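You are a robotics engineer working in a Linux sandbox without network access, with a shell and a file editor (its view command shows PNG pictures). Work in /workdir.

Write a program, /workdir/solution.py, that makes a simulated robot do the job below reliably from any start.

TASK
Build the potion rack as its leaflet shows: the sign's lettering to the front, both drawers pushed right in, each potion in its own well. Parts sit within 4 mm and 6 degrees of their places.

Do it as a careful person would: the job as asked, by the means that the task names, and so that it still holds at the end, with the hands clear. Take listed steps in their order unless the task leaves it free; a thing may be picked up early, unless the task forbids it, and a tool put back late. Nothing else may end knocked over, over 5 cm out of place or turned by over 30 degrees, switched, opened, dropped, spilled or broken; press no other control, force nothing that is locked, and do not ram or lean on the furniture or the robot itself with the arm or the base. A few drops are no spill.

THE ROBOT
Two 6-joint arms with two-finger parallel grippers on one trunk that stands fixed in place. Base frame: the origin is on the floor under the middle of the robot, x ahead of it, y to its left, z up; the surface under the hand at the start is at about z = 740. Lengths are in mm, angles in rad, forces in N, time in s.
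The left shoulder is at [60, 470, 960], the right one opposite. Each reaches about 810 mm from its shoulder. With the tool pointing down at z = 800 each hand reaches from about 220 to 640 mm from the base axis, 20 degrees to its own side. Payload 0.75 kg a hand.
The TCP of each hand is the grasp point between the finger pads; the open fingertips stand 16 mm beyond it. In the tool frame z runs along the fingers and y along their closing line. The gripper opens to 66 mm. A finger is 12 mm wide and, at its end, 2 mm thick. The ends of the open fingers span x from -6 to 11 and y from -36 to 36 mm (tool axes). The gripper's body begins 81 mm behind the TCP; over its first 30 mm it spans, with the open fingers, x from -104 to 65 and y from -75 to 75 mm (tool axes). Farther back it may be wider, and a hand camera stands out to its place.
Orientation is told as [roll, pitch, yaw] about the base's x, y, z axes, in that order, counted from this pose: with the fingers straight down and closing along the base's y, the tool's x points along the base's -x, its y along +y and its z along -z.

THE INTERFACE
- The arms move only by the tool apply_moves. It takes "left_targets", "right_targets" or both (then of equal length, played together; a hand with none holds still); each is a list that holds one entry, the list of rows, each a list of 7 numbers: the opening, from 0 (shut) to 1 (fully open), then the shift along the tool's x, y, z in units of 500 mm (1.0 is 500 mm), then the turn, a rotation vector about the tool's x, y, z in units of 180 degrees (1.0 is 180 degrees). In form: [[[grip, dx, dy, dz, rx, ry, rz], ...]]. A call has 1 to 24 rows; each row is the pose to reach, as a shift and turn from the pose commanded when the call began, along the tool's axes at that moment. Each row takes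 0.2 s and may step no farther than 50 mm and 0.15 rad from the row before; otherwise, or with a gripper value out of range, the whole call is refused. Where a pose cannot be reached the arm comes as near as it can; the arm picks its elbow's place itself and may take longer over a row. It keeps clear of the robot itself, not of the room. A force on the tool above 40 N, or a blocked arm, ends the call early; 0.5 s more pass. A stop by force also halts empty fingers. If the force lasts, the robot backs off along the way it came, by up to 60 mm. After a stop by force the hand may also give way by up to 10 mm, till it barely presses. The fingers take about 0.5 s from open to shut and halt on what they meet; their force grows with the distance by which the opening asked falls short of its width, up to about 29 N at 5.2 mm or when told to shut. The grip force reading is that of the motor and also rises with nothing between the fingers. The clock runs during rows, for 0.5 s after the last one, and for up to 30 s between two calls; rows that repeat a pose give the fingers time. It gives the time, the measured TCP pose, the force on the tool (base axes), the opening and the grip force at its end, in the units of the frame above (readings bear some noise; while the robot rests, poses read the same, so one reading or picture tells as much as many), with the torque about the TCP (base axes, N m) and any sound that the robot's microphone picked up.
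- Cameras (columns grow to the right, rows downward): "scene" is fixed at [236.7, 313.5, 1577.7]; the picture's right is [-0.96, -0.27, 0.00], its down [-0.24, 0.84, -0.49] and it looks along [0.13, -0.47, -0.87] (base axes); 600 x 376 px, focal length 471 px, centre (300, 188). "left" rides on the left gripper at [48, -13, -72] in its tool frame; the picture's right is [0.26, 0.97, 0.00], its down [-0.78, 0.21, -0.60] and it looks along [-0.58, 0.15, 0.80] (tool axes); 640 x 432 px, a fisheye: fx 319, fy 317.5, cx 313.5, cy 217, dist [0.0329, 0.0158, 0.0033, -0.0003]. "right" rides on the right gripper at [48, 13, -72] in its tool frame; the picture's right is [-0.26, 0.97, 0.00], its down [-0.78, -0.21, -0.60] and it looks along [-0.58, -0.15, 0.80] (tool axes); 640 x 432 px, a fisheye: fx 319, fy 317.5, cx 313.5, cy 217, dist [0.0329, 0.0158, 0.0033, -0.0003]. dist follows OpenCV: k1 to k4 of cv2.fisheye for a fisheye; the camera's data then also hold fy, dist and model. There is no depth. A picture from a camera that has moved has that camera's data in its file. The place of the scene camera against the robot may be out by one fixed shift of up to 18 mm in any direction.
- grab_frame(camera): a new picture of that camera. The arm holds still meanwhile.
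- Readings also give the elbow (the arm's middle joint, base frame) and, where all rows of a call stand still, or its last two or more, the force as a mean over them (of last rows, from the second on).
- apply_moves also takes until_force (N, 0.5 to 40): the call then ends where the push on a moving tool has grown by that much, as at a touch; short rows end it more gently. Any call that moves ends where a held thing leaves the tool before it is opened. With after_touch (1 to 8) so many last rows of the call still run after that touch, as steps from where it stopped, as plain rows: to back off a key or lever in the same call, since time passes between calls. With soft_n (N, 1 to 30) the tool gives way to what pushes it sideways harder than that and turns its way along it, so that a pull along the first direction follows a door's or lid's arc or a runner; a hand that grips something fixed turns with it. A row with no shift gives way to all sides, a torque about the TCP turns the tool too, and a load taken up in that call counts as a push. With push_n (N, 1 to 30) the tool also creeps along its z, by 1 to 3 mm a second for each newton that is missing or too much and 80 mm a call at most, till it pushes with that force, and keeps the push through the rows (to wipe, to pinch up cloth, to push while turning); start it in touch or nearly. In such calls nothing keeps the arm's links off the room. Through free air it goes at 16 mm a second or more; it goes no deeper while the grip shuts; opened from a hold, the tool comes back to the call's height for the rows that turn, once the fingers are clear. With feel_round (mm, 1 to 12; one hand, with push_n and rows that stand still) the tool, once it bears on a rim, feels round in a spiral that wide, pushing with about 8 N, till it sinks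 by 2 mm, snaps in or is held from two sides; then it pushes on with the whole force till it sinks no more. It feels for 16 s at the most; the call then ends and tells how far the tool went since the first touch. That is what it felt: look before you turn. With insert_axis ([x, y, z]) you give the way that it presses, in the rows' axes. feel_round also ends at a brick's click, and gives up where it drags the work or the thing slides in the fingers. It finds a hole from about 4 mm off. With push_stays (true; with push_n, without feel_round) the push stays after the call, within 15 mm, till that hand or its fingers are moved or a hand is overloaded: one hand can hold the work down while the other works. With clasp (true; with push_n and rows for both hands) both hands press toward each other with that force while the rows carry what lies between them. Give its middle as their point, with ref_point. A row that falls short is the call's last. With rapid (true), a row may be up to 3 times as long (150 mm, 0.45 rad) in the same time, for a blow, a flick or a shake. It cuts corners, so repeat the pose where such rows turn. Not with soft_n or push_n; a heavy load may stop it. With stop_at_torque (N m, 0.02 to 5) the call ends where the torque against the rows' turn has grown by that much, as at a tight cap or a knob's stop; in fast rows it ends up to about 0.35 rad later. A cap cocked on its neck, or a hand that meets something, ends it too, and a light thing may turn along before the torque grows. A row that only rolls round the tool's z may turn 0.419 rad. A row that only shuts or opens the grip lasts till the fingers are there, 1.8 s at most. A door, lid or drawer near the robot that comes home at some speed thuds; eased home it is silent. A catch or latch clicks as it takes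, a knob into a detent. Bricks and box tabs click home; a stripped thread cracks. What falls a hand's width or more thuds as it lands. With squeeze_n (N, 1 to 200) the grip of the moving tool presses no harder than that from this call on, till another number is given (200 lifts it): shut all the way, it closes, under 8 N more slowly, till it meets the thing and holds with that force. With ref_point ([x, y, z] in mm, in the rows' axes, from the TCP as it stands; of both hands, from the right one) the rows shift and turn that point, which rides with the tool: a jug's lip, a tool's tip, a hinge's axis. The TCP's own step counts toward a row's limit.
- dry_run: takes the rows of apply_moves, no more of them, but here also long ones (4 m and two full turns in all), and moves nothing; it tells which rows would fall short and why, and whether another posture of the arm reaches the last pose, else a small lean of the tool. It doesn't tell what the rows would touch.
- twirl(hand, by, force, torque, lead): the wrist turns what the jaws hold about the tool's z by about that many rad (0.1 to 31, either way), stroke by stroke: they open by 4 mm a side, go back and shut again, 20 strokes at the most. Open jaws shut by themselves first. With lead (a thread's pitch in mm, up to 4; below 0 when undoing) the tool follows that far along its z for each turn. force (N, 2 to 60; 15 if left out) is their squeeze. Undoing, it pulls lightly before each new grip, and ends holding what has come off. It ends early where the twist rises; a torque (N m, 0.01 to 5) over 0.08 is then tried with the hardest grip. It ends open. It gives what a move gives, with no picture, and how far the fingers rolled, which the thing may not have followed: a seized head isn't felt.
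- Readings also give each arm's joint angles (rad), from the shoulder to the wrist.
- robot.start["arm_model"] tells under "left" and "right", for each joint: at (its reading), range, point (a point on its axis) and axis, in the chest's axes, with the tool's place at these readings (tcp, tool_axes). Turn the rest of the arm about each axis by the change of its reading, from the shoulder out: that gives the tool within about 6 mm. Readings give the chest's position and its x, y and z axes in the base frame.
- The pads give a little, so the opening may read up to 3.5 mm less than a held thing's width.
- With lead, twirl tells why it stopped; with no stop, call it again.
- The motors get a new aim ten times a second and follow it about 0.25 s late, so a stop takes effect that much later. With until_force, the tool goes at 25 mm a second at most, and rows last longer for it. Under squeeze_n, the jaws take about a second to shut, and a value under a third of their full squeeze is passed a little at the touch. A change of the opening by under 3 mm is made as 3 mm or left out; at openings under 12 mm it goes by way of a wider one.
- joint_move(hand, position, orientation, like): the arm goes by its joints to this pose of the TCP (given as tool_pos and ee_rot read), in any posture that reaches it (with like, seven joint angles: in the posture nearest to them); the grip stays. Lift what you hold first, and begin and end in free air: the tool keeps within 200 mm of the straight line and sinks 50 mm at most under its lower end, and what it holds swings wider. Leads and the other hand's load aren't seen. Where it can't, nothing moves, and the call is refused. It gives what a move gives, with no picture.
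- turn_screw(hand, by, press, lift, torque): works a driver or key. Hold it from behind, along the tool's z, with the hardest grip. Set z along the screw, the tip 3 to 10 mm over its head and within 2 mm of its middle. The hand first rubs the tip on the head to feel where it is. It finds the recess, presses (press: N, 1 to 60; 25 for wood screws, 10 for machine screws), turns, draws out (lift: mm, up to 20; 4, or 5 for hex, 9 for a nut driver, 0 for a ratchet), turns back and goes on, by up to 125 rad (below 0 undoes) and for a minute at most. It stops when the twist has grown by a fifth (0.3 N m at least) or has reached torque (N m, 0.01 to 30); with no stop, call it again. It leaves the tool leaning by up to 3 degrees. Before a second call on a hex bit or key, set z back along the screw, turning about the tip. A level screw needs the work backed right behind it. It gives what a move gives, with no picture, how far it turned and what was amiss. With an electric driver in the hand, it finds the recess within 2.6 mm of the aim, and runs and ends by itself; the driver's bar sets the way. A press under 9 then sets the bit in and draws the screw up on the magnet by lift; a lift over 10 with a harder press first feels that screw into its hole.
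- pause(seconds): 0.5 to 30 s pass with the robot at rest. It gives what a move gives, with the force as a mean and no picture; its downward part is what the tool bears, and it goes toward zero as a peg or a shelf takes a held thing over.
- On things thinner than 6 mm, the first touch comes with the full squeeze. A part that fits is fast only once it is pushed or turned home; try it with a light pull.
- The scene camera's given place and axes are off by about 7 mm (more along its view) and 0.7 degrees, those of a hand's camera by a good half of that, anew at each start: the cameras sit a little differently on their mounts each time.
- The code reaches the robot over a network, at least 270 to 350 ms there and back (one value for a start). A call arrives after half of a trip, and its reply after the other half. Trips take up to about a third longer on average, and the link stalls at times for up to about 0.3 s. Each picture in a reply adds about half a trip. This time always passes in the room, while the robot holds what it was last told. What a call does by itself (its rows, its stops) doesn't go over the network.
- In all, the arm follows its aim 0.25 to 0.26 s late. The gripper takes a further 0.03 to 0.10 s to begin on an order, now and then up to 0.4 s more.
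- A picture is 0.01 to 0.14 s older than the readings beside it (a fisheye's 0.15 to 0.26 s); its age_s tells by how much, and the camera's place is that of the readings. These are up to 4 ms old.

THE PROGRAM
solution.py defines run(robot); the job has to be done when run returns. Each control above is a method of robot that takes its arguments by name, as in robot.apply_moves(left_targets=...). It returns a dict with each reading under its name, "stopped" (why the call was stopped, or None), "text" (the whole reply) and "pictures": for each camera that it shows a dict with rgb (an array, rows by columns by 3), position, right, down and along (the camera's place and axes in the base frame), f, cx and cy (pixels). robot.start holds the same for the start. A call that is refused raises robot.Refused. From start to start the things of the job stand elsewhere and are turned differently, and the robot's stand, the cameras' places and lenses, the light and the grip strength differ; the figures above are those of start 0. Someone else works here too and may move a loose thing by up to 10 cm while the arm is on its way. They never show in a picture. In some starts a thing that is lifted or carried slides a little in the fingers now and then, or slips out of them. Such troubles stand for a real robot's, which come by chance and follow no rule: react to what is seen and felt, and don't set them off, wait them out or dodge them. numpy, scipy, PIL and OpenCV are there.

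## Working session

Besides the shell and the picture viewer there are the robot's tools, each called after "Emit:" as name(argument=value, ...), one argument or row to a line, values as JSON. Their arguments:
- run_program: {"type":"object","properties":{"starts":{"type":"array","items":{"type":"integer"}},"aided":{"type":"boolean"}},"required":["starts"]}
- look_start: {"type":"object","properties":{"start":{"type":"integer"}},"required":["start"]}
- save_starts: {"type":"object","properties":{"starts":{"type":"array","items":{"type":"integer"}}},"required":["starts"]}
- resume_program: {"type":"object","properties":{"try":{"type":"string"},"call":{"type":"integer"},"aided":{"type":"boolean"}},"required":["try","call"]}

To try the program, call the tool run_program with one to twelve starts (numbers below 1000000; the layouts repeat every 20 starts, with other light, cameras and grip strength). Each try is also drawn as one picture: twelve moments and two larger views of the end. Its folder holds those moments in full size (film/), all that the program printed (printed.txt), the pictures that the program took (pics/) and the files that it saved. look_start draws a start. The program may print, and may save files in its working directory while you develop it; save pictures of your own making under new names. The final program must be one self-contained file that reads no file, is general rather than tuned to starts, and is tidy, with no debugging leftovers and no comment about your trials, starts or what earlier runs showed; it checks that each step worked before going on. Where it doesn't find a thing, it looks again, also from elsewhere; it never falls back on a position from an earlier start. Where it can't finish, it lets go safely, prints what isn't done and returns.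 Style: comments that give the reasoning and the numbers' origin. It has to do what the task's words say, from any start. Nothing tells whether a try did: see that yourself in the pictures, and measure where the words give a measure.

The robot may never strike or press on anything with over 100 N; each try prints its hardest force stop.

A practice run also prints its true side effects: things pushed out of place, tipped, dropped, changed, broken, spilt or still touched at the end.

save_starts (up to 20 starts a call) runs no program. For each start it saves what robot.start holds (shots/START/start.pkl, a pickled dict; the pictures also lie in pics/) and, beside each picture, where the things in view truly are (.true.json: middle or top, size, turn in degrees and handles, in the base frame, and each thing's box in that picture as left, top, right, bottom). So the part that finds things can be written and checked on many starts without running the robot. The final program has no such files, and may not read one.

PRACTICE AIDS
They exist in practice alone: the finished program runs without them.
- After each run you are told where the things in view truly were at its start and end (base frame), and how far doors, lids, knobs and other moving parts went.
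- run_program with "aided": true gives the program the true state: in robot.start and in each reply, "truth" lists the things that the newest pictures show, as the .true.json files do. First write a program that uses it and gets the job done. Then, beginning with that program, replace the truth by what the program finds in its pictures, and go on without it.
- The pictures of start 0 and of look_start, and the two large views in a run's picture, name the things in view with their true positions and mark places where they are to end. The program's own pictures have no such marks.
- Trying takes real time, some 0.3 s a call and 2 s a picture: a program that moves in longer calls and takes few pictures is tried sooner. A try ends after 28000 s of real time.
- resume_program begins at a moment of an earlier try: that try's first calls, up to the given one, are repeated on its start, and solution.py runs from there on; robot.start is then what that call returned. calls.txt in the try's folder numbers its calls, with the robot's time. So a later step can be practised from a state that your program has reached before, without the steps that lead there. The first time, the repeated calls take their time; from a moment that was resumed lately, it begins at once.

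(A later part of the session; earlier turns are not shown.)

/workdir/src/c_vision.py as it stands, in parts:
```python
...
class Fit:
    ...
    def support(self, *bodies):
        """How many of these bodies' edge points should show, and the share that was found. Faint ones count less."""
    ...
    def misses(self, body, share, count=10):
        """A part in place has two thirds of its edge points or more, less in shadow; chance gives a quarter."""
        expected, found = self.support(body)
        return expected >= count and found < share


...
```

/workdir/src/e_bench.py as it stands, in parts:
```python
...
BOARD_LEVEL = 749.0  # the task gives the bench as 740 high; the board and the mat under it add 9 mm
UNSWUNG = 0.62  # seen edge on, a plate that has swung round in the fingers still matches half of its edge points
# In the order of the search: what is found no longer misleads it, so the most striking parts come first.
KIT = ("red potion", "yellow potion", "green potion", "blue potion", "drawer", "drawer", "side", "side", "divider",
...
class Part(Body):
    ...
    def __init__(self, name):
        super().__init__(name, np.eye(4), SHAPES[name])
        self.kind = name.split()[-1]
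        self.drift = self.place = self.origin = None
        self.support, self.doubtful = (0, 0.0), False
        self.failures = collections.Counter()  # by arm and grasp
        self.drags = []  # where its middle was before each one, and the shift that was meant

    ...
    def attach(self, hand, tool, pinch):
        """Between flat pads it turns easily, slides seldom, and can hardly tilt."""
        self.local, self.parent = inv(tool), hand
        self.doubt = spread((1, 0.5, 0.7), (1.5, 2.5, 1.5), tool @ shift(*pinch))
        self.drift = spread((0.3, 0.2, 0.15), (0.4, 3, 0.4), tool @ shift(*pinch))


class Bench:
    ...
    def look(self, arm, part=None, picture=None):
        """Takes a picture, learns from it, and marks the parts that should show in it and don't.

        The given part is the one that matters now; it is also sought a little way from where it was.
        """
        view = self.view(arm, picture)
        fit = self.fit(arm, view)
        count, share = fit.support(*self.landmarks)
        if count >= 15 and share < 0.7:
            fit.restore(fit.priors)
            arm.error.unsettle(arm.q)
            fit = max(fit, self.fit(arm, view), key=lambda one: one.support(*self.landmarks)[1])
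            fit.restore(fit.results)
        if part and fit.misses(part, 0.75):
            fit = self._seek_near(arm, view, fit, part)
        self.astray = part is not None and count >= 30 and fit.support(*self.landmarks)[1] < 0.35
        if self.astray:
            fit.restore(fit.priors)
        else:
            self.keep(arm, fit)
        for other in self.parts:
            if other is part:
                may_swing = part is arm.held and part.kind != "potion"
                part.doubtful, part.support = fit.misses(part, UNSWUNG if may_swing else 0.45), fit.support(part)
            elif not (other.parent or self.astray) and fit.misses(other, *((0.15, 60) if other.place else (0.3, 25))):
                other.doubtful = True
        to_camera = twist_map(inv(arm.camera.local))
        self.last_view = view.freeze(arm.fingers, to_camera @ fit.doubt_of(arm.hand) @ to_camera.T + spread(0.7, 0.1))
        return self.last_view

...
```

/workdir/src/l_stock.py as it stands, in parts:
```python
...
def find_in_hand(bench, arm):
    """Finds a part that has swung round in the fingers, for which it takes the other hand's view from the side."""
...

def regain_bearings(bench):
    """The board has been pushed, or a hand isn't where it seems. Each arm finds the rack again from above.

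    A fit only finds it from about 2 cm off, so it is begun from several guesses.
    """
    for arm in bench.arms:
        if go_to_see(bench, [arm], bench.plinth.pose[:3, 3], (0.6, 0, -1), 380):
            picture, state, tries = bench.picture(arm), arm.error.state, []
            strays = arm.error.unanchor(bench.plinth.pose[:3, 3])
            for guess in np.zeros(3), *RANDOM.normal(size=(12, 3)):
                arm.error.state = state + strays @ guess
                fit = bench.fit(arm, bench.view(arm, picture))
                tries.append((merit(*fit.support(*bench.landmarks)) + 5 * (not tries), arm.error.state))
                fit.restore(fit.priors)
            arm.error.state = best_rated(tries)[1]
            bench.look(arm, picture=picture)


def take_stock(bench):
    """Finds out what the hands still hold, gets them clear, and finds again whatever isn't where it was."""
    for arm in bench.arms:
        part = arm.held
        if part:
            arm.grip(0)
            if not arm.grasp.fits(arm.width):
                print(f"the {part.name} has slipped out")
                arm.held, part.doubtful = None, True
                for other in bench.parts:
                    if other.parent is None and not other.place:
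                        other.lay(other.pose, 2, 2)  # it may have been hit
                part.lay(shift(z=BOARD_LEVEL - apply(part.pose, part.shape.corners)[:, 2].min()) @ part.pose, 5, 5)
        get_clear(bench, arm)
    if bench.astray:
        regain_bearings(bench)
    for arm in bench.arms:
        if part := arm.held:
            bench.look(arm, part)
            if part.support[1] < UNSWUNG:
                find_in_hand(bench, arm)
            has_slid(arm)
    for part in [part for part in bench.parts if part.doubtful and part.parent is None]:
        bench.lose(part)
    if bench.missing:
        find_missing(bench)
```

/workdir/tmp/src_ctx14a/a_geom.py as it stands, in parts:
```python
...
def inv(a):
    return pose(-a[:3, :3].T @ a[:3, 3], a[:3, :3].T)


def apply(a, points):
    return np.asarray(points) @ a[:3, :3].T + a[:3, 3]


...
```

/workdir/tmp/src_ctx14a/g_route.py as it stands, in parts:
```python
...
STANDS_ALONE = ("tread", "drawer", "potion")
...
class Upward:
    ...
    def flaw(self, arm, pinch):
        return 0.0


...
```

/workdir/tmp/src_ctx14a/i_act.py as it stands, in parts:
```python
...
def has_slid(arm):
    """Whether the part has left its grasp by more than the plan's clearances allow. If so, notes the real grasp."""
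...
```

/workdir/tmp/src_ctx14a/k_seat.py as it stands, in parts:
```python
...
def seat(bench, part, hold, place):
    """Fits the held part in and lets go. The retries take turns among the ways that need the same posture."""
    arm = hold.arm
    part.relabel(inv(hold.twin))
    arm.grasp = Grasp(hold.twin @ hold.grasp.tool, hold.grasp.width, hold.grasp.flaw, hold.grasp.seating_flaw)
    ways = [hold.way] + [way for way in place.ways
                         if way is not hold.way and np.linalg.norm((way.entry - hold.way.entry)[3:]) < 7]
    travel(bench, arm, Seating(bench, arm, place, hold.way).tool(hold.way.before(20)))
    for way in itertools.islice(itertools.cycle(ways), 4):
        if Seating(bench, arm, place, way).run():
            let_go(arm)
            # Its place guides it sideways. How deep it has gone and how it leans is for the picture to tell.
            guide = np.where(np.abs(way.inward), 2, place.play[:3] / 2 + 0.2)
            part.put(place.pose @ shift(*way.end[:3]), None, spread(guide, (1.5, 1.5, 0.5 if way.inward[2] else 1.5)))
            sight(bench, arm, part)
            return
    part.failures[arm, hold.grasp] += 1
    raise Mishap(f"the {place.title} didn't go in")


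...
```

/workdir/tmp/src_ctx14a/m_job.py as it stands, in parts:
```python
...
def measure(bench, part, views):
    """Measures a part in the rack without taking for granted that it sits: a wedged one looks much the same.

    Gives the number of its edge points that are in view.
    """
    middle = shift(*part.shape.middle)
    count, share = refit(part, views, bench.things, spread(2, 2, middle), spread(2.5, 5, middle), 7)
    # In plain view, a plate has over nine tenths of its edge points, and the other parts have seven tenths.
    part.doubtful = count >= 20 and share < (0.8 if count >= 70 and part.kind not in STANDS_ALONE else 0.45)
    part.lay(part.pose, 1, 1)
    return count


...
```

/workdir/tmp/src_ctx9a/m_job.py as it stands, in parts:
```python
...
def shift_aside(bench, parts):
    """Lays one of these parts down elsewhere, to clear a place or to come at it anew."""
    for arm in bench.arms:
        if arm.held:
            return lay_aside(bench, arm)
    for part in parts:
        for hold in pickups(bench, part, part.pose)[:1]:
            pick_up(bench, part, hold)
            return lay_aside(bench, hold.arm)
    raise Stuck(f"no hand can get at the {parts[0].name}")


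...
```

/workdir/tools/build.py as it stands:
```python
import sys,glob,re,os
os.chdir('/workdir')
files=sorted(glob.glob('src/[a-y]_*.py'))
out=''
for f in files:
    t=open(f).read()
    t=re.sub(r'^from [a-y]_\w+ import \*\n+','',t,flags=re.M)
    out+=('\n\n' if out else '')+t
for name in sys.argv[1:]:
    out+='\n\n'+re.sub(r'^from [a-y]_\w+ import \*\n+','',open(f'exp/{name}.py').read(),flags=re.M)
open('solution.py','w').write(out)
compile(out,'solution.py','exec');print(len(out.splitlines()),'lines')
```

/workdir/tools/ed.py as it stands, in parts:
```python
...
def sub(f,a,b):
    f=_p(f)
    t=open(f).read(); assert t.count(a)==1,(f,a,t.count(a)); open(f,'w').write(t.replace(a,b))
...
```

```bash
cd /workdir && cat src/g_route.py
```

```text
from f_plan import *

# ----------------------------------------------------------------------------
# Which hand takes a part how, and whether it has to change hands on the way
# ----------------------------------------------------------------------------

LIFT = 35.0  # clears the 12 mm rails and the 14 mm slots with room to spare
STAND_OFF = 60.0  # from so far back along the fingers the camera has the whole pinch in view
NEAR_OFF = 26.0  # the last stop: the fingertips are still outside the part
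PEEP = 50  # an opening at which the camera sees well between the fingers
STANDS_ALONE = ("tread", "drawer", "potion")
# The turns that put a part on each of its six sides. One that has fallen among others may rest on any of them.
RESTS = [np.eye(4), turn(EX, 90), turn(EX, -90), turn(EY, 90), turn(EY, -90), turn(EY, 180)]


class Hold:
    """An arm with a grasp. The part is relabelled by twin, one of its symmetries; way is how it is fitted in.

    skew is the tool's departure from the grasp before the fingers shut.
    """

    def __init__(self, flaw, arm, grasp, twin=np.eye(4), way=None, skew=np.eye(4)):
        self.flaw, self.arm, self.grasp, self.twin, self.way, self.skew = flaw, arm, grasp, twin, way, skew


def can_shut(arm, grasp, tool, obstacles):
    """Whether nothing, such as a rail beside the part, comes between it and a finger."""
    return crowding(arm, int(grasp.width), [tool], obstacles) < np.inf


def best_holds(bench, part, where, pairs, ways, opening):
    """For each pair of arm and grasp, the best twin and way at this pose of the part; best first.

    A way's steps are displacements, in the part's axes: the hand carries the part through them, and it
    comes or goes with open fingers at the last one.
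    """
    obstacles, holds = bench.obstacles(part), []
    options = list(itertools.product(symmetries_of(part.name), ways))
    twins = np.array([twin for twin, _ in options])
    passing = np.array([[where @ step for step in way.steps] for _, way in options])
    backs = np.array([shift(z=-back) for back in (0, 25, STAND_OFF)])
    for arm, grasp in pairs:
        tools = twins @ grasp.tool
        carried = passing @ tools[:, None]
        free = carried[:, -1:] @ backs
        flaws = posture_flaw(arm, np.concatenate([free, carried[:, :-1]], 1))
        flaws = (flaws.max(1) + flaws[:, 0]) / 2 + [way.flaw(arm, apply(twin, grasp.pinch)) for twin, way in options]
        best = Hold(np.inf, arm, grasp)
        for k in np.argsort(flaws)[:12]:
            if flaws[k] < best.flaw - 0.1:
                flaw = flaws[k] + crowding(arm, getattr(grasp, opening), free[k], obstacles)
                if flaw < best.flaw:
                    flaw += crowding(arm, int(grasp.width), carried[k, :-1], obstacles) / 2
                if flaw < best.flaw and can_shut(arm, grasp, free[k, 0], obstacles):
                    best = Hold(flaw, arm, grasp, *options[k])
        if best.flaw < np.inf:
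            best.flaw += 1.5 * part.failures[arm, grasp]
            holds.append(best)
    return sorted(holds, key=lambda hold: hold.flaw)


class Upward:
    def __init__(self, where):
        self.steps = [inv(where) @ shift(z=LIFT) @ where, np.eye(4)]

    def flaw(self, arm, pinch):
        return 0.0


def pickups(bench, part, where, pairs=None):
    pairs = pairs or list(itertools.product(bench.arms, grasps_of(part.name)))
    holds = best_holds(bench, part, where, pairs, [Upward(where)], "wide")
    for hold in holds:
        hold.flaw += hold.grasp.flaw
    return sorted(holds, key=lambda hold: hold.flaw)


def awkward_pickup(bench, part, where, count=30000):
    """For a part that lies where the usual grasps can't get at it: the best of many drawn round them, or None.

    The fingers open less and may come askew, as the pads square the part up when they shut.
    """
    def strays(*deviations):
        twists = RANDOM.normal(0, deviations, (count, 6)) * (1, 1, 1, DEG, DEG, DEG)
        return twists, np.array([shift(*PINCH) @ from_twist(twist) @ shift(*-PINCH) for twist in twists])

    obstacles = bench.obstacles(part)
    usual, twins = RANDOM.choice(grasps_of(part.name), count), RANDOM.choice(symmetries_of(part.name), count)
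    squared = np.array([grasp.tool for grasp in usual]) @ strays(14, 0, 4, 0, 6, 0)[1]
    angles, skews = strays(0, 0, 0, 13, 0, 7)
    tools = where @ twins @ squared @ skews
    passing = np.stack([tools @ shift(z=-back) for back in (0, 25, STAND_OFF)] + [shift(z=LIFT) @ tools], 1)
    flaws = np.array([posture_flaw(arm, passing).max(1) for arm in bench.arms]) + ((angles / (10 * DEG)) ** 2).sum(1)
    flaws[:, tools[:, 2, 2] > 0] = np.inf
    best = Hold(np.inf, None, None)
    for side, k in zip(*np.unravel_index(np.argsort(flaws, None), flaws.shape)):
        arm, grasp = bench.arms[side], Grasp(squared[k], usual[k].width, usual[k].flaw, usual[k].seating_flaw)
        grasp.wide -= 5
        if flaws[side, k] >= best.flaw:
            break
        if gets_round(part.shape, grasp, skews[k]):
            raised_tools = shift(z=1.5) @ passing[k, :3]  # the soft arm may rest its fingertips on what is under them
            flaw = flaws[side, k] + crowding(arm, grasp.wide, raised_tools, obstacles)
            if flaw < best.flaw and can_shut(arm, grasp, raised_tools[0], obstacles):
                best = Hold(flaw, arm, grasp, twins[k], skew=skews[k])
    return best if best.arm else None


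def possible_drags(bench, part):
    """The shifts by which a low part can slide. It rides up a slope of 2.5 in 6, but not up a step."""
    def room(drag):
        """With the part 3 mm up, what it lies on doesn't count."""
        return np.array([gap(part.shape, shift(*drag + 3 * EZ) @ part.pose, body.shape, body.pose)
                         for body in bench.obstacles(part)])

    needed = np.minimum(room(0 * EX), 2) - 1.5
    is_low = apply(part.pose, part.shape.corners)[:, 2].min() < BOARD_LEVEL + PLINTH_TOP + 5
    for angle in range(0, 360 * bool(is_low), 30):
        drag, step = 0 * EX, 6 * rot(EZ * angle * DEG) @ EX
        for mm in range(6, 121, 6):
            drag = next((ahead for up in (0, 1.2, 2.5) if (room(ahead := drag + step + up * EZ) > needed).all()), None)
            if drag is None:
                break
            if mm in (18, 36, 66, 120):
                yield drag


def useful_drags(bench, part):
    """First the drags to where a usual grasp gets at the part, then to where an awkward one does, the shortest
    first. The rest follow if they bring it nearer to a shoulder, since most of all it is reach that is lacking."""
    def remoteness(drag):
        return min(np.linalg.norm(middle + drag - arm.kinematics.shoulder) for arm in bench.arms)

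    middle = apply(part.pose, part.shape.middle)
    futile = [unit(drag) for start, drag in part.drags if np.linalg.norm(start - middle) < 10]
    drags = [drag for drag in sorted(possible_drags(bench, part), key=np.linalg.norm)
             if all(unit(drag) @ direction < 0.8 for direction in futile)]
    options = [(holds[0].flaw + np.linalg.norm(drag) / 5, drag) for drag in drags
               if (holds := pickups(bench, part, shift(*drag) @ part.pose))]
    yield from (drag for _, drag in sorted(options, key=lambda option: option[0]))
    yield from (drag for drag in drags if awkward_pickup(bench, part, shift(*drag) @ part.pose, 8000))
    yield from (drag for drag in sorted(drags, key=remoteness) if remoteness(drag) < remoteness(0) - 5)


def plan_drag(bench, part):
    """An arm, its tool's pose on top of the part, and the drag; or three times None.

    The part is touched at its middle or ahead of it, so that it follows straight.
    """
    obstacles, best = bench.obstacles(part), (np.inf, None, None)
    for drag in useful_drags(bench, part):
        steps = STAND_OFF * EZ, *np.linspace(4 * EZ, drag + 4 * EZ, 4)
        for ahead in 0, 35, 70:
            above = apply(part.pose, part.shape.wires.mean(0)) + ahead * unit(drag) + 200 * EZ
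            depth = part.shape.cast(apply(inv(part.pose), above), -part.pose[2:3, :3])[0][0]
            tilts = RANDOM.uniform(-0.85, 0.85, (120 * (depth < np.inf), 3)) * (1, 1, 0)
            for arm, tilt, yaw in itertools.product(bench.arms, tilts, range(0, 360, 30)):
                tool = pose(above - depth * EZ, rot(tilt) @ rot(EZ * yaw * DEG) @ FINGERS_DOWN) @ shift(*-FINGERTIPS)
                tools = np.array([shift(*step) @ tool for step in steps])
                flaw = posture_flaw(arm, tools).max() + 10 * tilt @ tilt + ahead / 50
                if flaw < best[0]:
                    flaw += crowding(arm, 0, tools, obstacles) + crowding(arm, PEEP, tools[:1], obstacles)
                    best = cheapest([best, (flaw, arm, tool)])
        if best[1]:
            return *best[1:], drag
    return None, None, None


def seatings(bench, part, place, pairs):
    pairs = [(arm, grasp) for arm, grasp in pairs if grasp.seating_flaw < NEVER]
    holds = best_holds(bench, part, place.pose, pairs, place.ways, "loose")
    for hold in holds:
        hold.flaw += hold.grasp.seating_flaw
    return sorted(holds, key=lambda hold: hold.flaw)


def meeting(bench, part, giver, taker, twin):
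    """The best pose of the part in the air for passing it on, with its flaw; None if the hands would clash."""
    given, taken = giver.grasp.tool, twin @ taker.grasp.tool
    hands = [hand_shape(hold.arm.kinematics.hand_sign, hold.grasp.wide) for hold in (giver, taker)]
    room = min(gap(hands[0], given @ shift(z=-a), hands[1], taken @ shift(z=-b)) for a, b in ((0, 0), (25, 0), (0, 25)))
    if room < 12 or given[:3, 2] @ taken[:3, 2] > 0.45:
        return None
    # The hands come from their own sides. The turn about the line between them and the place are free.
    across = unit(given[:3, 2] - taken[:3, 2]) * giver.arm.kinematics.hand_sign
    other = unit(np.cross(across, np.roll(given[:3, 1], 1) + 0.1 * given[:3, 0]))
    centred = inv(pose((given[:3, 3] + taken[:3, 3]) / 2, np.column_stack([other, across, np.cross(other, across)])))
    wheres = np.array([shift(x, y, z) @ turn(EX, roll) @ turn(EY, angle) @ centred
                       for x, y, z, roll, angle in itertools.product((300, 360, 420), (-60, 0, 60), (900, 950, 1000),
                                                                     (-25, 0, 25), range(0, 360, 30))])
    flaws = (wheres[:, 2, 3] - 900) / 500 + (max(20 - room, 0) / 5) ** 2
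    for hold, tool in (giver, given), (taker, taken):
        flaws = flaws + np.maximum(*(posture_flaw(hold.arm, wheres @ tool @ shift(z=-back)) for back in (0, STAND_OFF)))
    for k in np.argsort(flaws)[:60]:
        moving = [(part.shape, wheres[k])] + [(hand, wheres[k] @ tool @ shift(z=-back))
                                              for hand, tool in zip(hands, (given, taken)) for back in (0, STAND_OFF)]
        if flaws[k] < np.inf and all(gap(*mover, body.shape, body.pose) >= FAR
                                     for mover in moving for body in bench.obstacles(part)):
            return flaws[k], wheres[k]
    return None


def free_spots(bench, part, rest=RESTS[0]):
    """Poses on the board that leave the part well clear of all else, the handiest first."""
    yaws = {"tread": (0, 30, 60, 90, 120, 150), "potion": (0,)}.get(part.kind, (0, 45, -45, 90, -90))
    rest = shift(z=-apply(rest, part.shape.corners)[:, 2].min()) @ rest
    spots = [bench.board.pose @ shift(x, y) @ turn(EZ, yaw) @ rest
             for x in range(-155, 0, 15) for y in range(-300, 301, 30) for yaw in yaws]
    spots.sort(key=lambda spot: np.hypot(spot[0, 3] - 330, spot[1, 3]))
    board = bench.board.shape
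    for spot in spots:
        corners = apply(inv(bench.board.pose) @ spot, part.shape.corners)[:, :2]
        if ((corners > board.low[:2] + 3) & (corners < board.high[:2] - 3)).all() and all(
                gap(part.shape, spot, body.shape, body.pose) > 18 for body in bench.things[1:] if body is not part):
            if gap(part.shape, shift(z=4) @ spot, board, bench.board.pose) > 3.9:
                yield spot


class Route:
    """The next moves for a part: its first hold, then straight to its seat, to the other hand or to a spot."""

    def __init__(self, flaw, first, seat=None, taker=None, meeting=None, spot=None):
        self.flaw, self.first, self.seat, self.taker, self.meeting, self.spot = flaw, first, seat, taker, meeting, spot


def direct_route(firsts, seats):
    seat_of = {(seat.arm, seat.grasp): seat for seat in seats}
    routes = [Route(first.flaw + seat.flaw, first, seat=seat) for first in firsts
              if (seat := seat_of.get((first.arm, first.grasp)))]
    return min(routes, key=lambda route: route.flaw, default=Route(np.inf, None))


def route_by_spot(bench, part, firsts, seats, best):
    """Improves on the best route by setting the part down and taking it anew."""
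    def leg(holds, spot):
        before = {(hold.arm, hold.grasp): hold for hold in holds}
        options = [(there.flaw + before[there.arm, there.grasp].flaw, before[there.arm, there.grasp], there.twin)
                   for there in pickups(bench, part, spot, list(before))]
        return cheapest(options, (np.inf, None, None))

    if part.kind in STANDS_ALONE and best.flaw > firsts[0].flaw + seats[0].flaw + 3:
        firsts, seats = ([hold for arm in bench.arms for hold in [h for h in holds if h.arm is arm][:count]]
                         for holds, count in ((firsts, 8 if best.first else 40), (seats, 8)))
        for count, spot in enumerate(free_spots(bench, part)):
            if count >= (30 if best.first else 150):
                break
            flaw, first, twin = leg(firsts, spot)
            if flaw + seats[0].flaw + 3 < best.flaw and (flaw := flaw + leg(seats, spot)[0] + 3) < best.flaw:
                best = Route(flaw, first, spot=spot @ twin)
    return best


def route_by_hands(bench, part, firsts, seats, best):
    """Improves on the best route by passing the part to the other hand. That counts as a larger flaw than a spot."""
    pairs = sorted((first.flaw + seat.flaw + 4, k, n) for k, first in enumerate(firsts[:150])
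                   for n, seat in enumerate(seats) if first.arm is not seat.arm)
    twins, met = symmetries_of(part.name), 0
    for flaw, k, n in pairs[:3000]:
        for twin in twins[::max(len(twins) // 4, 1)] if flaw < best.flaw and met < 25 else ():
            found = meeting(bench, part, firsts[k], seats[n], twin)
            met += found is not None
            if found and flaw + found[0] < best.flaw:
                taker = Hold(0.0, seats[n].arm, seats[n].grasp, twin)
                best = Route(flaw + found[0], firsts[k], taker=taker, meeting=found[1])
    return best


def best_route(bench, part, firsts, seats):
    best = route_by_spot(bench, part, firsts, seats, direct_route(firsts, seats))
    return route_by_hands(bench, part, firsts, seats, best)


def relay_route(bench, part, firsts, seats):
    """The last resort: the other hand takes the part anyhow, so long as a route leads on from there."""
    best, met = Route(np.inf, None), 0
    takers = [(first, Hold(first.flaw + grasp.flaw + 1.5 * part.failures[arm, grasp], arm, grasp, twin))
              for first in firsts[:12] for arm in bench.arms if arm is not first.arm
              for grasp in grasps_of(part.name) for twin in symmetries_of(part.name)[:2]]
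    for k in np.argsort([taker.flaw for _, taker in takers] + RANDOM.uniform(0, 2, len(takers)))[:1500]:
        first, taker = takers[k]
        found = meeting(bench, part, first, taker, taker.twin)
        if found and taker.flaw + found[0] + 4 < best.flaw:
            flaw, met = found[0] + 4 + best_route(bench, part, [taker], seats).flaw, met + 1
            if flaw < best.flaw:
                best = Route(flaw, first, taker=taker, meeting=found[1])
            if met >= (6 if best.first else 25):
                break
    return best


def plan_route(bench, part, place):
    """The best route from where the part is, lying or held, or None."""
    pairs = list(itertools.product(bench.arms, grasps_of(part.name)))
    held = [(arm, arm.grasp) for arm in bench.arms if arm.held is part]
    firsts = [Hold(0.0, *pair) for pair in held] or pickups(bench, part, part.pose)
    seats = seatings(bench, part, place, pairs + held)
    for plan in (best_route, relay_route) if firsts and seats else ():
        route = plan(bench, part, firsts, seats)
        if route.first:
            return route
    return None
```

```bash
cd /workdir && cat > tmp/e14b.py <<'EOF'
from ed import *
sub('src/e_bench.py', '''UNSWUNG = 0.62  # seen edge on, a plate that has swung round in the fingers still matches half of its edge points
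''', '''THERE = 0.45  # a part that is where it seems matches a larger share of its edge points than this
UNSWUNG = 0.62  # seen edge on, a plate that has swung round in the fingers still matches half of them
''')
sub('src/e_bench.py', '''        self.support, self.doubtful = (0, 0.0), False
        self.failures = collections.Counter()  # by arm and grasp
''', '''        self.support, self.doubtful, self.unswung = (0, 0.0), False, UNSWUNG
        self.failures = collections.Counter()  # by arm and grasp, and by arm and way
''')
sub('src/e_bench.py', '''        self.local, self.parent = inv(tool), hand
''', '''        self.local, self.parent, self.unswung = inv(tool), hand, UNSWUNG
''')
sub('src/e_bench.py', '''fit.misses(part, UNSWUNG if may_swing else 0.45)''', '''fit.misses(part, part.unswung if may_swing else THERE)''')
sub('src/m_job.py', '''part.kind not in STANDS_ALONE else 0.45)''', '''part.kind not in STANDS_ALONE else THERE)''')
sub('src/l_stock.py', '''def regain_bearings(bench):''', '''def check_hold(bench, arm):
    """Brings up to date how a part sits in the fingers."""
    part, was_in_doubt = arm.held, arm.held.doubtful
    bench.look(arm, part)
    if was_in_doubt or part.support[1] < part.unswung:
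        find_in_hand(bench, arm)
        if not has_slid(arm):
            part.unswung = THERE  # a false alarm: held like this, it shows no better
    has_slid(arm)


def regain_bearings(bench):''')
sub('src/l_stock.py', '''        if part := arm.held:
            bench.look(arm, part)
            if part.support[1] < UNSWUNG:
                find_in_hand(bench, arm)
            has_slid(arm)
''', '''        if arm.held:
            check_hold(bench, arm)
''')
sub('src/k_seat.py', '''    part.failures[arm, hold.grasp] += 1
''', '''    part.failures.update([(arm, hold.grasp), (arm, hold.way)])
''')
sub('src/g_route.py', '''        flaws = (flaws.max(1) + flaws[:, 0]) / 2 + [way.flaw(arm, apply(twin, grasp.pinch)) for twin, way in options]
''', '''        flaws = (flaws.max(1) + flaws[:, 0]) / 2
        flaws += [way.flaw(arm, apply(twin, grasp.pinch)) + part.failures[arm, way] for twin, way in options]
''')
EOF
./py tmp/e14b.py && diff -r tmp/src_ctx14a src | grep -c '^[<>]'; cat exp/dev.py
```

```text
72
import pickle, time, traceback, builtins, sys, os
np.set_printoptions(precision=1,suppress=True,linewidth=200)
LOG=open('log.txt','w')
def log(*a): builtins.print(*a,file=LOG,flush=True)
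def print(*a): builtins.print(f'[{DEV["calls"]}]',*a);log(f'[{DEV["calls"]}] !!',*a)
def P(x,y,z,r=0,p=0,w=0): return shift(x,y,z)@turn(EZ,w)@turn(EY,p)@turn(EX,r)@pose(axes=FINGERS_DOWN)
def tw(T): t=to_twist(T);return np.r_[t[:3],t[3:]/DEG]
def overlay(view,edges,scale=1.5):
    im=cv2.resize(np.clip(view.rgb[...,::-1],0,255).astype('u1'),None,fx=scale,fy=scale,interpolation=cv2.INTER_CUBIC)
    if edges is not None and len(edges.owner):
        off=edges.offsets();pl,w,_=edges.match(off,0.8)
        for p,ww in zip(edges.pixels+off[:,None]*edges.across,w):
            cv2.circle(im,tuple(((p+.5)*scale*16-8).astype(int)),16,(255,255,0) if ww>0.45 else (255,0,255),-1,cv2.LINE_AA,4)
    return im[::-1,::-1].copy() if view.bend is not None else im
CAP=1500
DEV=dict(t0=time.time(),n=0,calls=0,truth=None,fit=None,P=None,seen={})
KIND={'stepped side':'side','drawer divider':'divider','bottle tread':'tread','herb drawer':'drawer','potions sign':'sign'}
def truthpose(t): return shift(t['centre'][0],t['centre'][1],t['foot_top_z'][0])@turn(EZ,t['yaw']+90)
def _truth(T):
    DEV['truth']=T
    for t in T:
        if t['name']=='potion rack plinth': DEV['P']=truthpose(t)
class Spy:
    def __init__(s,robot): s.robot=robot;s.start=robot.start;s.Refused=robot.Refused;_truth(robot.start.get('truth') or [])
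    def __getattr__(s,name):
        def call(**k):
            try: r=getattr(s.robot,name)(**k)
            except s.Refused as e: print('REFUSED',name,e);raise
            DEV['calls']+=1;DEV['reply']=r
            if DEV['calls']>CAP or time.time()-DEV['t0']>2400: raise RuntimeError('CAP')
            if r.get('truth'): _truth(r['truth'])
            if 'out of reach' in r.get('text',''): log('   SHORT',[l for l in r['text'].split('\n') if 'out of reach' in l])
            if r.get('stopped'): log('   STOPPED',DEV['calls'],r['stopped'])
            for l in r.get('text','').split('\n'):
                if 'sound' in l.lower() or 'heard' in l.lower(): log('   SOUND',DEV['calls'],l)
            return r
        return call
def after(cls,name,fn):
    old=getattr(cls,name)
    def new(self,*a,**k):
        r=old(self,*a,**k);fn(self,r,*a,**k);return r
    setattr(cls,name,new)
def announce(name,fn):
    old=globals()[name]
    def new(*a,**k):
        log(f'[{DEV["calls"]}] {name}',fn(*a,**k));return old(*a,**k)
    globals()[name]=new
def _note(self,r,reply):
    self.force=np.array(reply[self.name+'_wrist_force'])
    q=np.delete(reply[self.name+'_joint angles'],2)
    if np.abs(q-self.q).max()>0.05: print('POSTURE DIFFERS',q.tolist(),self.q.round(3).tolist())
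after(Arm,'note',_note)
_keep=Bench.keep
def keep(self,arm,fit):
    DEV['fit']=fit
    for e in fit.edges: cv2.imwrite(f'fit{DEV["calls"]:04d}.jpg',overlay(e.view,e),[cv2.IMWRITE_JPEG_QUALITY,85])
    DEV['before']=arm.error.true_pose(arm.q);DEV['raw']={p:p.pose for p in self.parts};_keep(self,arm,fit)
Bench.keep=keep
def terr(b,part):
    T=[t for t in DEV['truth'] or [] if KIND.get(t['name'],t['name'])==part.name]
    if not T or DEV['P'] is None: return ''
    c=apply(DEV['P']@inv(b.plinth.pose)@part.pose,part.shape.middle);t=min(T,key=lambda t:np.linalg.norm(t['centre']-c));return f' err{c-t["centre"]}'
def _look(self,ok,arm,part=None,picture=None):
    f=DEV['fit'];S=lambda *p:'%d,%.2f'%f.support(*p)
    s=f'   look{DEV["calls"]} {arm.name[0]} marks={S(*self.landmarks)} hand{tw(inv(DEV["before"])@arm.hand.pose)}'
    if part:
        s+=f' {part.name}={S(part)}'
        if part.parent is arm.hand: s+=f' w={arm.width} slid{np.array(apart(arm.grasp.tool,inv(part.local)))}'
        s+=f' at{tw(inv(self.plinth.pose)@part.pose)}'+terr(self,part)
    log(s,*[f'{p.name}:{S(p)}' for p in self.parts if p is not part and f.misses(p,0.5,15)],*['DOUBT:'+p.name for p in self.parts if p.doubtful])
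after(Bench,'look',_look)
after(Seating,'lean',lambda self,r,*a,**k:log(f'      lean{DEV["calls"]} cmd{self.command} now{self.displacement} F{self.arm.force} depth {self.depth(self.displacement):.1f}'))
after(Seating,'run',lambda self,r:(log if r else print)('    seating',self.place.title,'->',r,self.displacement))
_sweep=Seating.sweep
def sweep(self,*a): log('    sweep',a,self.displacement);return _sweep(self,*a)
Seating.sweep=sweep
def desc(h,where=None):
    g=h.grasp;s=f"{h.arm.name[0].upper()} {h.flaw:.1f} p{g.pinch.round()}"
    if where is not None:
        T=where@h.twin@g.tool;s+=f" z{(T[:3,2]*10).round()} cam{(T[:3,0]*10).round()} str{h.arm.kinematics.stretch(T):.0f}"
    return s.replace('. ',' ').replace('.]',']').replace('  ',' ')
announce('pick_up',lambda b,p,h:f'{p.name} {desc(h,p.pose)}')
announce('seat',lambda b,p,h,pl:f'{pl.title} {desc(h,pl.pose)} pivot{h.way.pivot} entry{h.way.entry}')
announce('hand_over',lambda b,p,g,t,m:f'{p.name} {m[:3,3]} {desc(t,m)}')
announce('put_down',lambda b,a,s:tw(s))
announce('push_drawer',lambda b,d,pl:pl.title)
announce('find_missing',lambda b,v=():[p.name for p in b.missing])
announce('settle_in',lambda p,pl:f'{pl.title} {tw(inv(pl.plinth.pose@pl.local)@p.pose)}')
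announce('awkward_pickup',lambda b,p,*a:p.name)
announce('drag_clear',lambda b,p:p.name)
announce('lay_aside',lambda b,a:a.held.name)
announce('inspect',lambda b,pl:'')
announce('find_in_hand',lambda b,a:a.held.name)
_refit=refit
def refit(part,views,bodies,doubt,strays,count):
    t=time.time();a=part.pose;r=_refit(part,views,bodies,doubt,strays,count)
    if count>4: log(f'   refit {part.name} {len(views)} views %d,%.2f moved{tw(inv(a)@part.pose)}{terr(DEV["bench"],part)} {time.time()-t:.0f}s'%r)
    return r
after(Bench,'view',lambda self,r,*a,**k:DEV.update(bench=self))
_seek=seek
def seek(b,s,p,*a):
    t=time.time();r=_seek(b,s,p,*a);log(f'   seek {p.name} {a} {r} {tw(inv(b.plinth.pose)@p.pose) if r else ""}{terr(b,p) if r else ""} {time.time()-t:.0f}s');return r
seek.__name__='seek'
_sits=sits
def sits(p,pl):
    r=_sits(p,pl);o=tw(inv(pl.plinth.pose@pl.local)@p.pose)
    if np.abs(o[:3]).max()<15: log('   sits',pl.title,r,o)
    return r
after(Fit,'run',lambda self,r,**k:DEV.update(last=self))
class Pk(pickle.Pickler):
    def persistent_id(s,o):
        if isinstance(o,(Spy,View)): return ('robot',0)
        if isinstance(o,Shape):
            for k,v in {**SHAPES,**FINGER_SHAPES}.items():
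                if v is o: return ('shape',k)
    def reducer_override(s,o):
        if isinstance(o,type) and o.__module__==Bench.__module__ and o.__name__ in globals(): return eval,('__import__("builtins").CLASSES["%s"]'%o.__name__,)
        return NotImplemented
builtins.CLASSES=globals()
def checkpoint(b):
    with open(f'state{DEV["calls"]}.pkl','wb') as f: Pk(f).dump((b,DEV['calls'],DEV['P']))
def restore(robot,path):
    class Up(pickle.Unpickler):
        def persistent_load(s,p): return robot if p[0]=='robot' else {**SHAPES,**FINGER_SHAPES}[p[1]]
    b,DEV['calls'],DEV['P']=Up(open(path,'rb')).load()
    b.astray=getattr(b,'astray',False);b.vain_efforts=0
    steps=leaflet_steps(b.plinth);places={p.title:p for s in steps for p in s}
    for p in b.parts:
        if p.place: p.place=places[p.place.title];p.place.part=p
    return b,steps
_stock=take_stock
def take_stock(b):
    if DEV.get('ck')!=DEV['calls']: checkpoint(b);DEV['ck']=DEV['calls'];log('== checkpoint',DEV['calls'])
    return _stock(b)
RESUME=None
_run=run
def run(robot):
    global Bench,leaflet_steps,find_rack,find_missing
    t0=time.time();robot=Spy(robot)
    try:
        if RESUME:
            b,steps=restore(robot,RESUME);fm=find_missing
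            find_rack=lambda b:'skip';find_missing=lambda b,v=():None if v=='skip' else fm(b,v)
            HOOK(b,steps) if 'HOOK' in globals() else None
            try: build(b,steps)
            except (Stuck,Mishap) as e: print('giving up',e)
            withdraw(b)
        else: _run(robot)
    except Exception as e: print('CAP' if str(e)=='CAP' else traceback.format_exc()[-900:])
    print('real %.0f s'%(time.time()-t0))
_blook=Bench.look
def blook(self,arm,part=None,picture=None):
    if part is not None and part.parent is arm.hand:
        picture=picture or self.picture(arm)
        with open(f'snap{DEV["calls"]}.pkl','wb') as f: Pk(f).dump((self,DEV['truth'],DEV['P']))
    return _blook(self,arm,part,picture)
Bench.look=blook
```

```bash
cd /workdir && ./py tools/build.py dev && rm -rf tmp/src_ctx14b && cp -r src tmp/src_ctx14b; df -h /workdir | tail -1
```

```text
3028 lines
/dev/vda        252G  9.5G   72G  12% /
```

Emit:
run_program(
  starts=[516,315,519,520,521,522],
  aided=true,
)

```text
start 516: the program ran to its end; ended at 973 s after 498 calls; force stops 0; side effects: none; picture: runs/048_start516/film.png
truly, at the start (base frame, mm): stepped side middle [518.0, 226.0, 831.0], turned 0.0 degrees; bottle tread middle [387.0, 238.0, 756.0], turned 71.0 degrees; herb drawer middle [422.0, -201.0, 766.0], turned -80.0 degrees; stepped side middle [458.0, 214.0, 831.0], turned -180.0 degrees; bottle tread middle [300.0, 195.0, 756.0], turned -90.0 degrees; herb drawer middle [414.0, -299.0, 766.0], turned -160.0 degrees; drawer divider middle [488.0, 118.0, 773.0], turned -90.0 degrees; potions sign middle [521.0, -252.0, 769.0], turned -90.0 degrees; red potion middle [326.0, -295.0, 774.0], turned -94.0 degrees; yellow potion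 middle [332.0, -152.0, 774.0], turned 13.0 degrees; blue potion middle [303.0, -333.0, 774.0], turned -90.0 degrees; green potion middle [292.0, -218.0, 774.0], turned 24.0 degrees; potion rack plinth middle [428.0, -30.0, 764.0], turned -90.0 degrees; potion rack board middle [403.0, -30.0, 750.0], turned -90.0 degrees; potion rack leaflet middle [704.0, -139.0, 873.0], turned -92.0 degrees
truly, at the end (base frame, mm): stepped side middle [434.0, -97.0, 837.0], turned -90.0 degrees; bottle tread middle [399.0, -31.0, 812.0], turned -90.0 degrees; herb drawer middle [408.0, -63.0, 786.0], turned -90.0 degrees; stepped side middle [434.0, 35.0, 837.0], turned -90.0 degrees; bottle tread middle [443.0, -31.0, 854.0], turned 90.0 degrees; herb drawer middle [408.0, 2.0, 786.0], turned -90.0 degrees; drawer divider middle [416.0, -31.0, 780.0], turned -90.0 degrees; potions sign middle [478.0, -31.0, 919.0], turned -90.0 degrees; red potion middle [399.0, -3.0, 835.0], turned 59.0 degrees; yellow potion middle [399.0, -59.0, 835.0], turned -97.0 degrees; blue potion middle [443.0, -3.0, 877.0], turned 155.0 degrees; green potion middle [443.0, -59.0, 877.0], turned -122.0 degrees; tea towel middle [548.0, -503.0, 760.0], its own corners [[541.0, -636.0, 741.0], [607.0, -521.0, 742.0], [491.0, -398.0, 741.0], [520.0, -588.0, 759.0]], 23% lying open
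[496] the rack is built
[498] real 789 s

start 315: the program ran to its end; ended at 1149 s after 587 calls; force stops 0; side effects: none; picture: runs/048_start315/film.png
truly, at the start (base frame, mm): stepped side middle [518.0, 176.0, 831.0], turned 0.0 degrees; bottle tread middle [378.0, 145.0, 756.0], turned -90.0 degrees; herb drawer middle [422.0, -251.0, 766.0], turned -80.0 degrees; stepped side middle [458.0, 164.0, 831.0], turned -180.0 degrees; bottle tread middle [300.0, 145.0, 756.0], turned -90.0 degrees; herb drawer middle [422.0, -348.0, 766.0], turned -105.0 degrees; drawer divider middle [488.0, 68.0, 773.0], turned -90.0 degrees; potions sign middle [521.0, -302.0, 769.0], turned -90.0 degrees; red potion middle [328.0, -327.0, 774.0], turned -90.0 degrees; yellow potion middle [328.0, -215.0, 774.0], turned -90.0 degrees; blue potion middle [303.0, -383.0, 774.0], turned -90.0 degrees; green potion middle [283.0, -268.0, 774.0], turned -62.0 degrees; potion rack plinth middle [428.0, -80.0, 764.0], turned -90.0 degrees; potion rack board middle [403.0, -80.0, 750.0], turned -90.0 degrees; potion rack leaflet middle [704.0, 29.0, 873.0], turned -91.0 degrees
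truly, at the end (base frame, mm): stepped side middle [435.0, -147.0, 837.0], turned -90.0 degrees; bottle tread middle [444.0, -81.0, 854.0], turned 90.0 degrees; herb drawer middle [410.0, -48.0, 786.0], turned -90.0 degrees; stepped side middle [436.0, -15.0, 837.0], turned -90.0 degrees; bottle tread middle [400.0, -81.0, 812.0], turned 90.0 degrees; herb drawer middle [410.0, -114.0, 786.0], turned -90.0 degrees; drawer divider middle [417.0, -81.0, 780.0], turned -90.0 degrees; potions sign middle [479.0, -80.0, 919.0], turned -90.0 degrees; red potion middle [400.0, -53.0, 835.0], turned 63.0 degrees; yellow potion middle [400.0, -109.0, 835.0], turned -28.0 degrees; blue potion middle [445.0, -53.0, 877.0], turned 137.0 degrees; green potion middle [444.0, -109.0, 877.0], turned 75.0 degrees; tea towel middle [548.0, -553.0, 760.0], its own corners [[541.0, -686.0, 741.0], [607.0, -571.0, 742.0], [491.0, -448.0, 741.0], [520.0, -638.0, 759.0]], 23% lying open
[119] the left arm has stopped in row 13 (left hand): the held thing left the tool; the commanded pose is now the measured one
[120] the divider has slipped out
[167] the divider isn't where it was
[386] the drawer has slid in the fingers
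[585] the rack is built
[587] real 944 s

start 519: the program ran to its end; ended at 1138 s after 561 calls; force stops 0; side effects: none; picture: runs/048_start519/film.png
truly, at the start (base frame, mm): stepped side middle [568.0, 176.0, 831.0], turned 0.0 degrees; bottle tread middle [405.0, 188.0, 756.0], turned -44.0 degrees; herb drawer middle [472.0, -251.0, 766.0], turned -80.0 degrees; stepped side middle [508.0, 164.0, 831.0], turned -180.0 degrees; bottle tread middle [321.0, -152.0, 756.0], turned 79.0 degrees; herb drawer middle [472.0, -348.0, 766.0], turned -105.0 degrees; drawer divider middle [538.0, 68.0, 773.0], turned -90.0 degrees; potions sign middle [571.0, -302.0, 769.0], turned -90.0 degrees; red potion middle [378.0, -327.0, 774.0], turned -90.0 degrees; yellow potion middle [397.0, -236.0, 774.0], turned 5.0 degrees; blue potion middle [368.0, -380.0, 774.0], turned 83.0 degrees; green potion middle [353.0, -271.0, 774.0], turned -90.0 degrees; potion rack plinth middle [478.0, -80.0, 764.0], turned -90.0 degrees; potion rack board middle [453.0, -80.0, 750.0], turned -90.0 degrees; potion rack leaflet middle [741.0, -170.0, 873.0], turned -96.0 degrees
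truly, at the end (base frame, mm): stepped side middle [484.0, -145.0, 837.0], turned -90.0 degrees; bottle tread middle [493.0, -79.0, 854.0], turned -90.0 degrees; herb drawer middle [458.0, -112.0, 786.0], turned -90.0 degrees; stepped side middle [484.0, -13.0, 837.0], turned -90.0 degrees; bottle tread middle [449.0, -79.0, 812.0], turned -90.0 degrees; herb drawer middle [457.0, -48.0, 786.0], turned -90.0 degrees; drawer divider middle [465.0, -80.0, 780.0], turned 90.0 degrees; potions sign middle [528.0, -79.0, 919.0], turned -90.0 degrees; red potion middle [450.0, -51.0, 835.0], turned 84.0 degrees; yellow potion middle [450.0, -107.0, 835.0], turned -155.0 degrees; blue potion middle [493.0, -51.0, 877.0], turned -43.0 degrees; green potion middle [493.0, -107.0, 877.0], turned 66.0 degrees; tea towel middle [598.0, -553.0, 760.0], its own corners [[591.0, -686.0, 741.0], [657.0, -571.0, 742.0], [541.0, -448.0, 741.0], [570.0, -638.0, 759.0]], 23% lying open
[172] things have moved, so the grasp of the tread has to be planned anew
[285] the sign isn't where it was
[559] giving up: not seen to sit: right side
[561] real 924 s

start 520: the program ran to its end; ended at 982 s after 509 calls; force stops 0; side effects: none; picture: runs/048_start520/film.png
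truly, at the start (base frame, mm): stepped side middle [518.0, 126.0, 831.0], turned 0.0 degrees; bottle tread middle [378.0, 95.0, 756.0], turned -90.0 degrees; herb drawer middle [422.0, -301.0, 766.0], turned -80.0 degrees; stepped side middle [458.0, 114.0, 831.0], turned -180.0 degrees; bottle tread middle [277.0, 18.0, 756.0], turned -89.0 degrees; herb drawer middle [422.0, -398.0, 766.0], turned -105.0 degrees; drawer divider middle [488.0, 18.0, 773.0], turned -90.0 degrees; potions sign middle [521.0, -352.0, 769.0], turned -90.0 degrees; red potion middle [328.0, -377.0, 774.0], turned -90.0 degrees; yellow potion middle [320.0, -258.0, 774.0], turned 61.0 degrees; blue potion middle [299.0, -449.0, 774.0], turned -69.0 degrees; green potion middle [289.0, -310.0, 774.0], turned -13.0 degrees; potion rack plinth middle [428.0, -130.0, 764.0], turned -90.0 degrees; potion rack board middle [403.0, -130.0, 750.0], turned -90.0 degrees; potion rack leaflet middle [720.0, -146.0, 873.0], turned -96.0 degrees
truly, at the end (base frame, mm): stepped side middle [435.0, -196.0, 837.0], turned -90.0 degrees; bottle tread middle [444.0, -130.0, 854.0], turned -90.0 degrees; herb drawer middle [408.0, -97.0, 786.0], turned -90.0 degrees; stepped side middle [435.0, -64.0, 837.0], turned -90.0 degrees; bottle tread middle [400.0, -130.0, 812.0], turned -90.0 degrees; herb drawer middle [409.0, -162.0, 786.0], turned -90.0 degrees; drawer divider middle [416.0, -130.0, 780.0], turned -90.0 degrees; potions sign middle [479.0, -130.0, 919.0], turned -90.0 degrees; red potion middle [401.0, -102.0, 835.0], turned 80.0 degrees; yellow potion middle [401.0, -158.0, 835.0], turned -79.0 degrees; blue potion middle [444.0, -102.0, 877.0], turned 114.0 degrees; green potion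 middle [443.0, -158.0, 877.0], turned 113.0 degrees; tea towel middle [548.0, -603.0, 760.0], its own corners [[541.0, -736.0, 741.0], [607.0, -621.0, 742.0], [491.0, -498.0, 741.0], [520.0, -688.0, 759.0]], 23% lying open
[507] the rack is built
[509] real 798 s

start 521: the program ran to its end; ended at 1137 s after 576 calls; force stops 0; side effects: none; picture: runs/048_start521/film.png
truly, at the start (base frame, mm): stepped side middle [568.0, 176.0, 831.0], turned 0.0 degrees; bottle tread middle [428.0, 145.0, 756.0], turned -90.0 degrees; herb drawer middle [472.0, -251.0, 766.0], turned -80.0 degrees; stepped side middle [508.0, 164.0, 831.0], turned -180.0 degrees; bottle tread middle [342.0, 14.0, 756.0], turned 81.0 degrees; herb drawer middle [461.0, -357.0, 766.0], turned -30.0 degrees; drawer divider middle [538.0, 68.0, 773.0], turned -90.0 degrees; potions sign middle [571.0, -302.0, 769.0], turned -90.0 degrees; red potion middle [378.0, -327.0, 774.0], turned -90.0 degrees; yellow potion middle [378.0, -215.0, 774.0], turned -90.0 degrees; blue potion middle [340.0, -399.0, 774.0], turned -157.0 degrees; green potion middle [356.0, -261.0, 774.0], turned 135.0 degrees; potion rack plinth middle [478.0, -80.0, 764.0], turned -90.0 degrees; potion rack board middle [453.0, -80.0, 750.0], turned -90.0 degrees
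truly, at the end (base frame, mm): stepped side middle [484.0, -145.0, 837.0], turned -90.0 degrees; bottle tread middle [493.0, -79.0, 854.0], turned -90.0 degrees; herb drawer middle [458.0, -113.0, 786.0], turned -90.0 degrees; stepped side middle [484.0, -13.0, 837.0], turned -90.0 degrees; bottle tread middle [449.0, -80.0, 812.0], turned 90.0 degrees; herb drawer middle [458.0, -47.0, 786.0], turned -90.0 degrees; drawer divider middle [466.0, -79.0, 780.0], turned 90.0 degrees; potions sign middle [528.0, -79.0, 919.0], turned -90.0 degrees; red potion middle [449.0, -52.0, 835.0], turned 76.0 degrees; yellow potion middle [449.0, -108.0, 835.0], turned -3.0 degrees; blue potion middle [493.0, -51.0, 877.0], turned 35.0 degrees; green potion middle [493.0, -107.0, 877.0], turned 13.0 degrees; tea towel middle [598.0, -553.0, 760.0], its own corners [[592.0, -685.0, 741.0], [658.0, -571.0, 742.0], [541.0, -448.0, 741.0], [571.0, -637.0, 759.0]], 23% lying open
[219] the tread isn't where it was
[574] the rack is built
[576] real 931 s

start 522: the program ran to its end; ended at 1009 s after 547 calls; force stops 0; side effects: none; picture: runs/048_start522/film.png
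truly, at the start (base frame, mm): stepped side middle [568.0, 126.0, 831.0], turned 0.0 degrees; bottle tread middle [428.0, 95.0, 756.0], turned -90.0 degrees; herb drawer middle [472.0, -301.0, 766.0], turned -80.0 degrees; stepped side middle [508.0, 114.0, 831.0], turned -180.0 degrees; bottle tread middle [351.0, 36.0, 756.0], turned 93.0 degrees; herb drawer middle [472.0, -398.0, 766.0], turned -105.0 degrees; drawer divider middle [538.0, 18.0, 773.0], turned -90.0 degrees; potions sign middle [571.0, -352.0, 769.0], turned -90.0 degrees; red potion middle [378.0, -377.0, 774.0], turned -90.0 degrees; yellow potion middle [378.0, -265.0, 774.0], turned -90.0 degrees; blue potion middle [340.0, -444.0, 774.0], turned -166.0 degrees; green potion middle [353.0, -321.0, 774.0], turned -90.0 degrees; potion rack plinth middle [478.0, -130.0, 764.0], turned -90.0 degrees; potion rack board middle [453.0, -130.0, 750.0], turned -90.0 degrees; potion rack leaflet middle [743.0, -153.0, 873.0], turned -91.0 degrees
truly, at the end (base frame, mm): stepped side middle [484.0, -65.0, 837.0], turned -90.0 degrees; bottle tread middle [493.0, -131.0, 854.0], turned -90.0 degrees; herb drawer middle [458.0, -99.0, 786.0], turned -90.0 degrees; stepped side middle [484.0, -197.0, 837.0], turned -90.0 degrees; bottle tread middle [448.0, -131.0, 812.0], turned 90.0 degrees; herb drawer middle [458.0, -164.0, 786.0], turned -90.0 degrees; drawer divider middle [465.0, -131.0, 780.0], turned -90.0 degrees; potions sign middle [527.0, -131.0, 919.0], turned -90.0 degrees; red potion middle [448.0, -104.0, 835.0], turned 80.0 degrees; yellow potion middle [448.0, -159.0, 835.0], turned 100.0 degrees; blue potion middle [493.0, -103.0, 877.0], turned 41.0 degrees; green potion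 middle [493.0, -159.0, 877.0], turned 27.0 degrees; tea towel middle [598.0, -603.0, 760.0], its own corners [[591.0, -736.0, 741.0], [657.0, -621.0, 742.0], [541.0, -498.0, 741.0], [570.0, -688.0, 759.0]], 23% lying open
[545] the rack is built
[547] real 798 s
```

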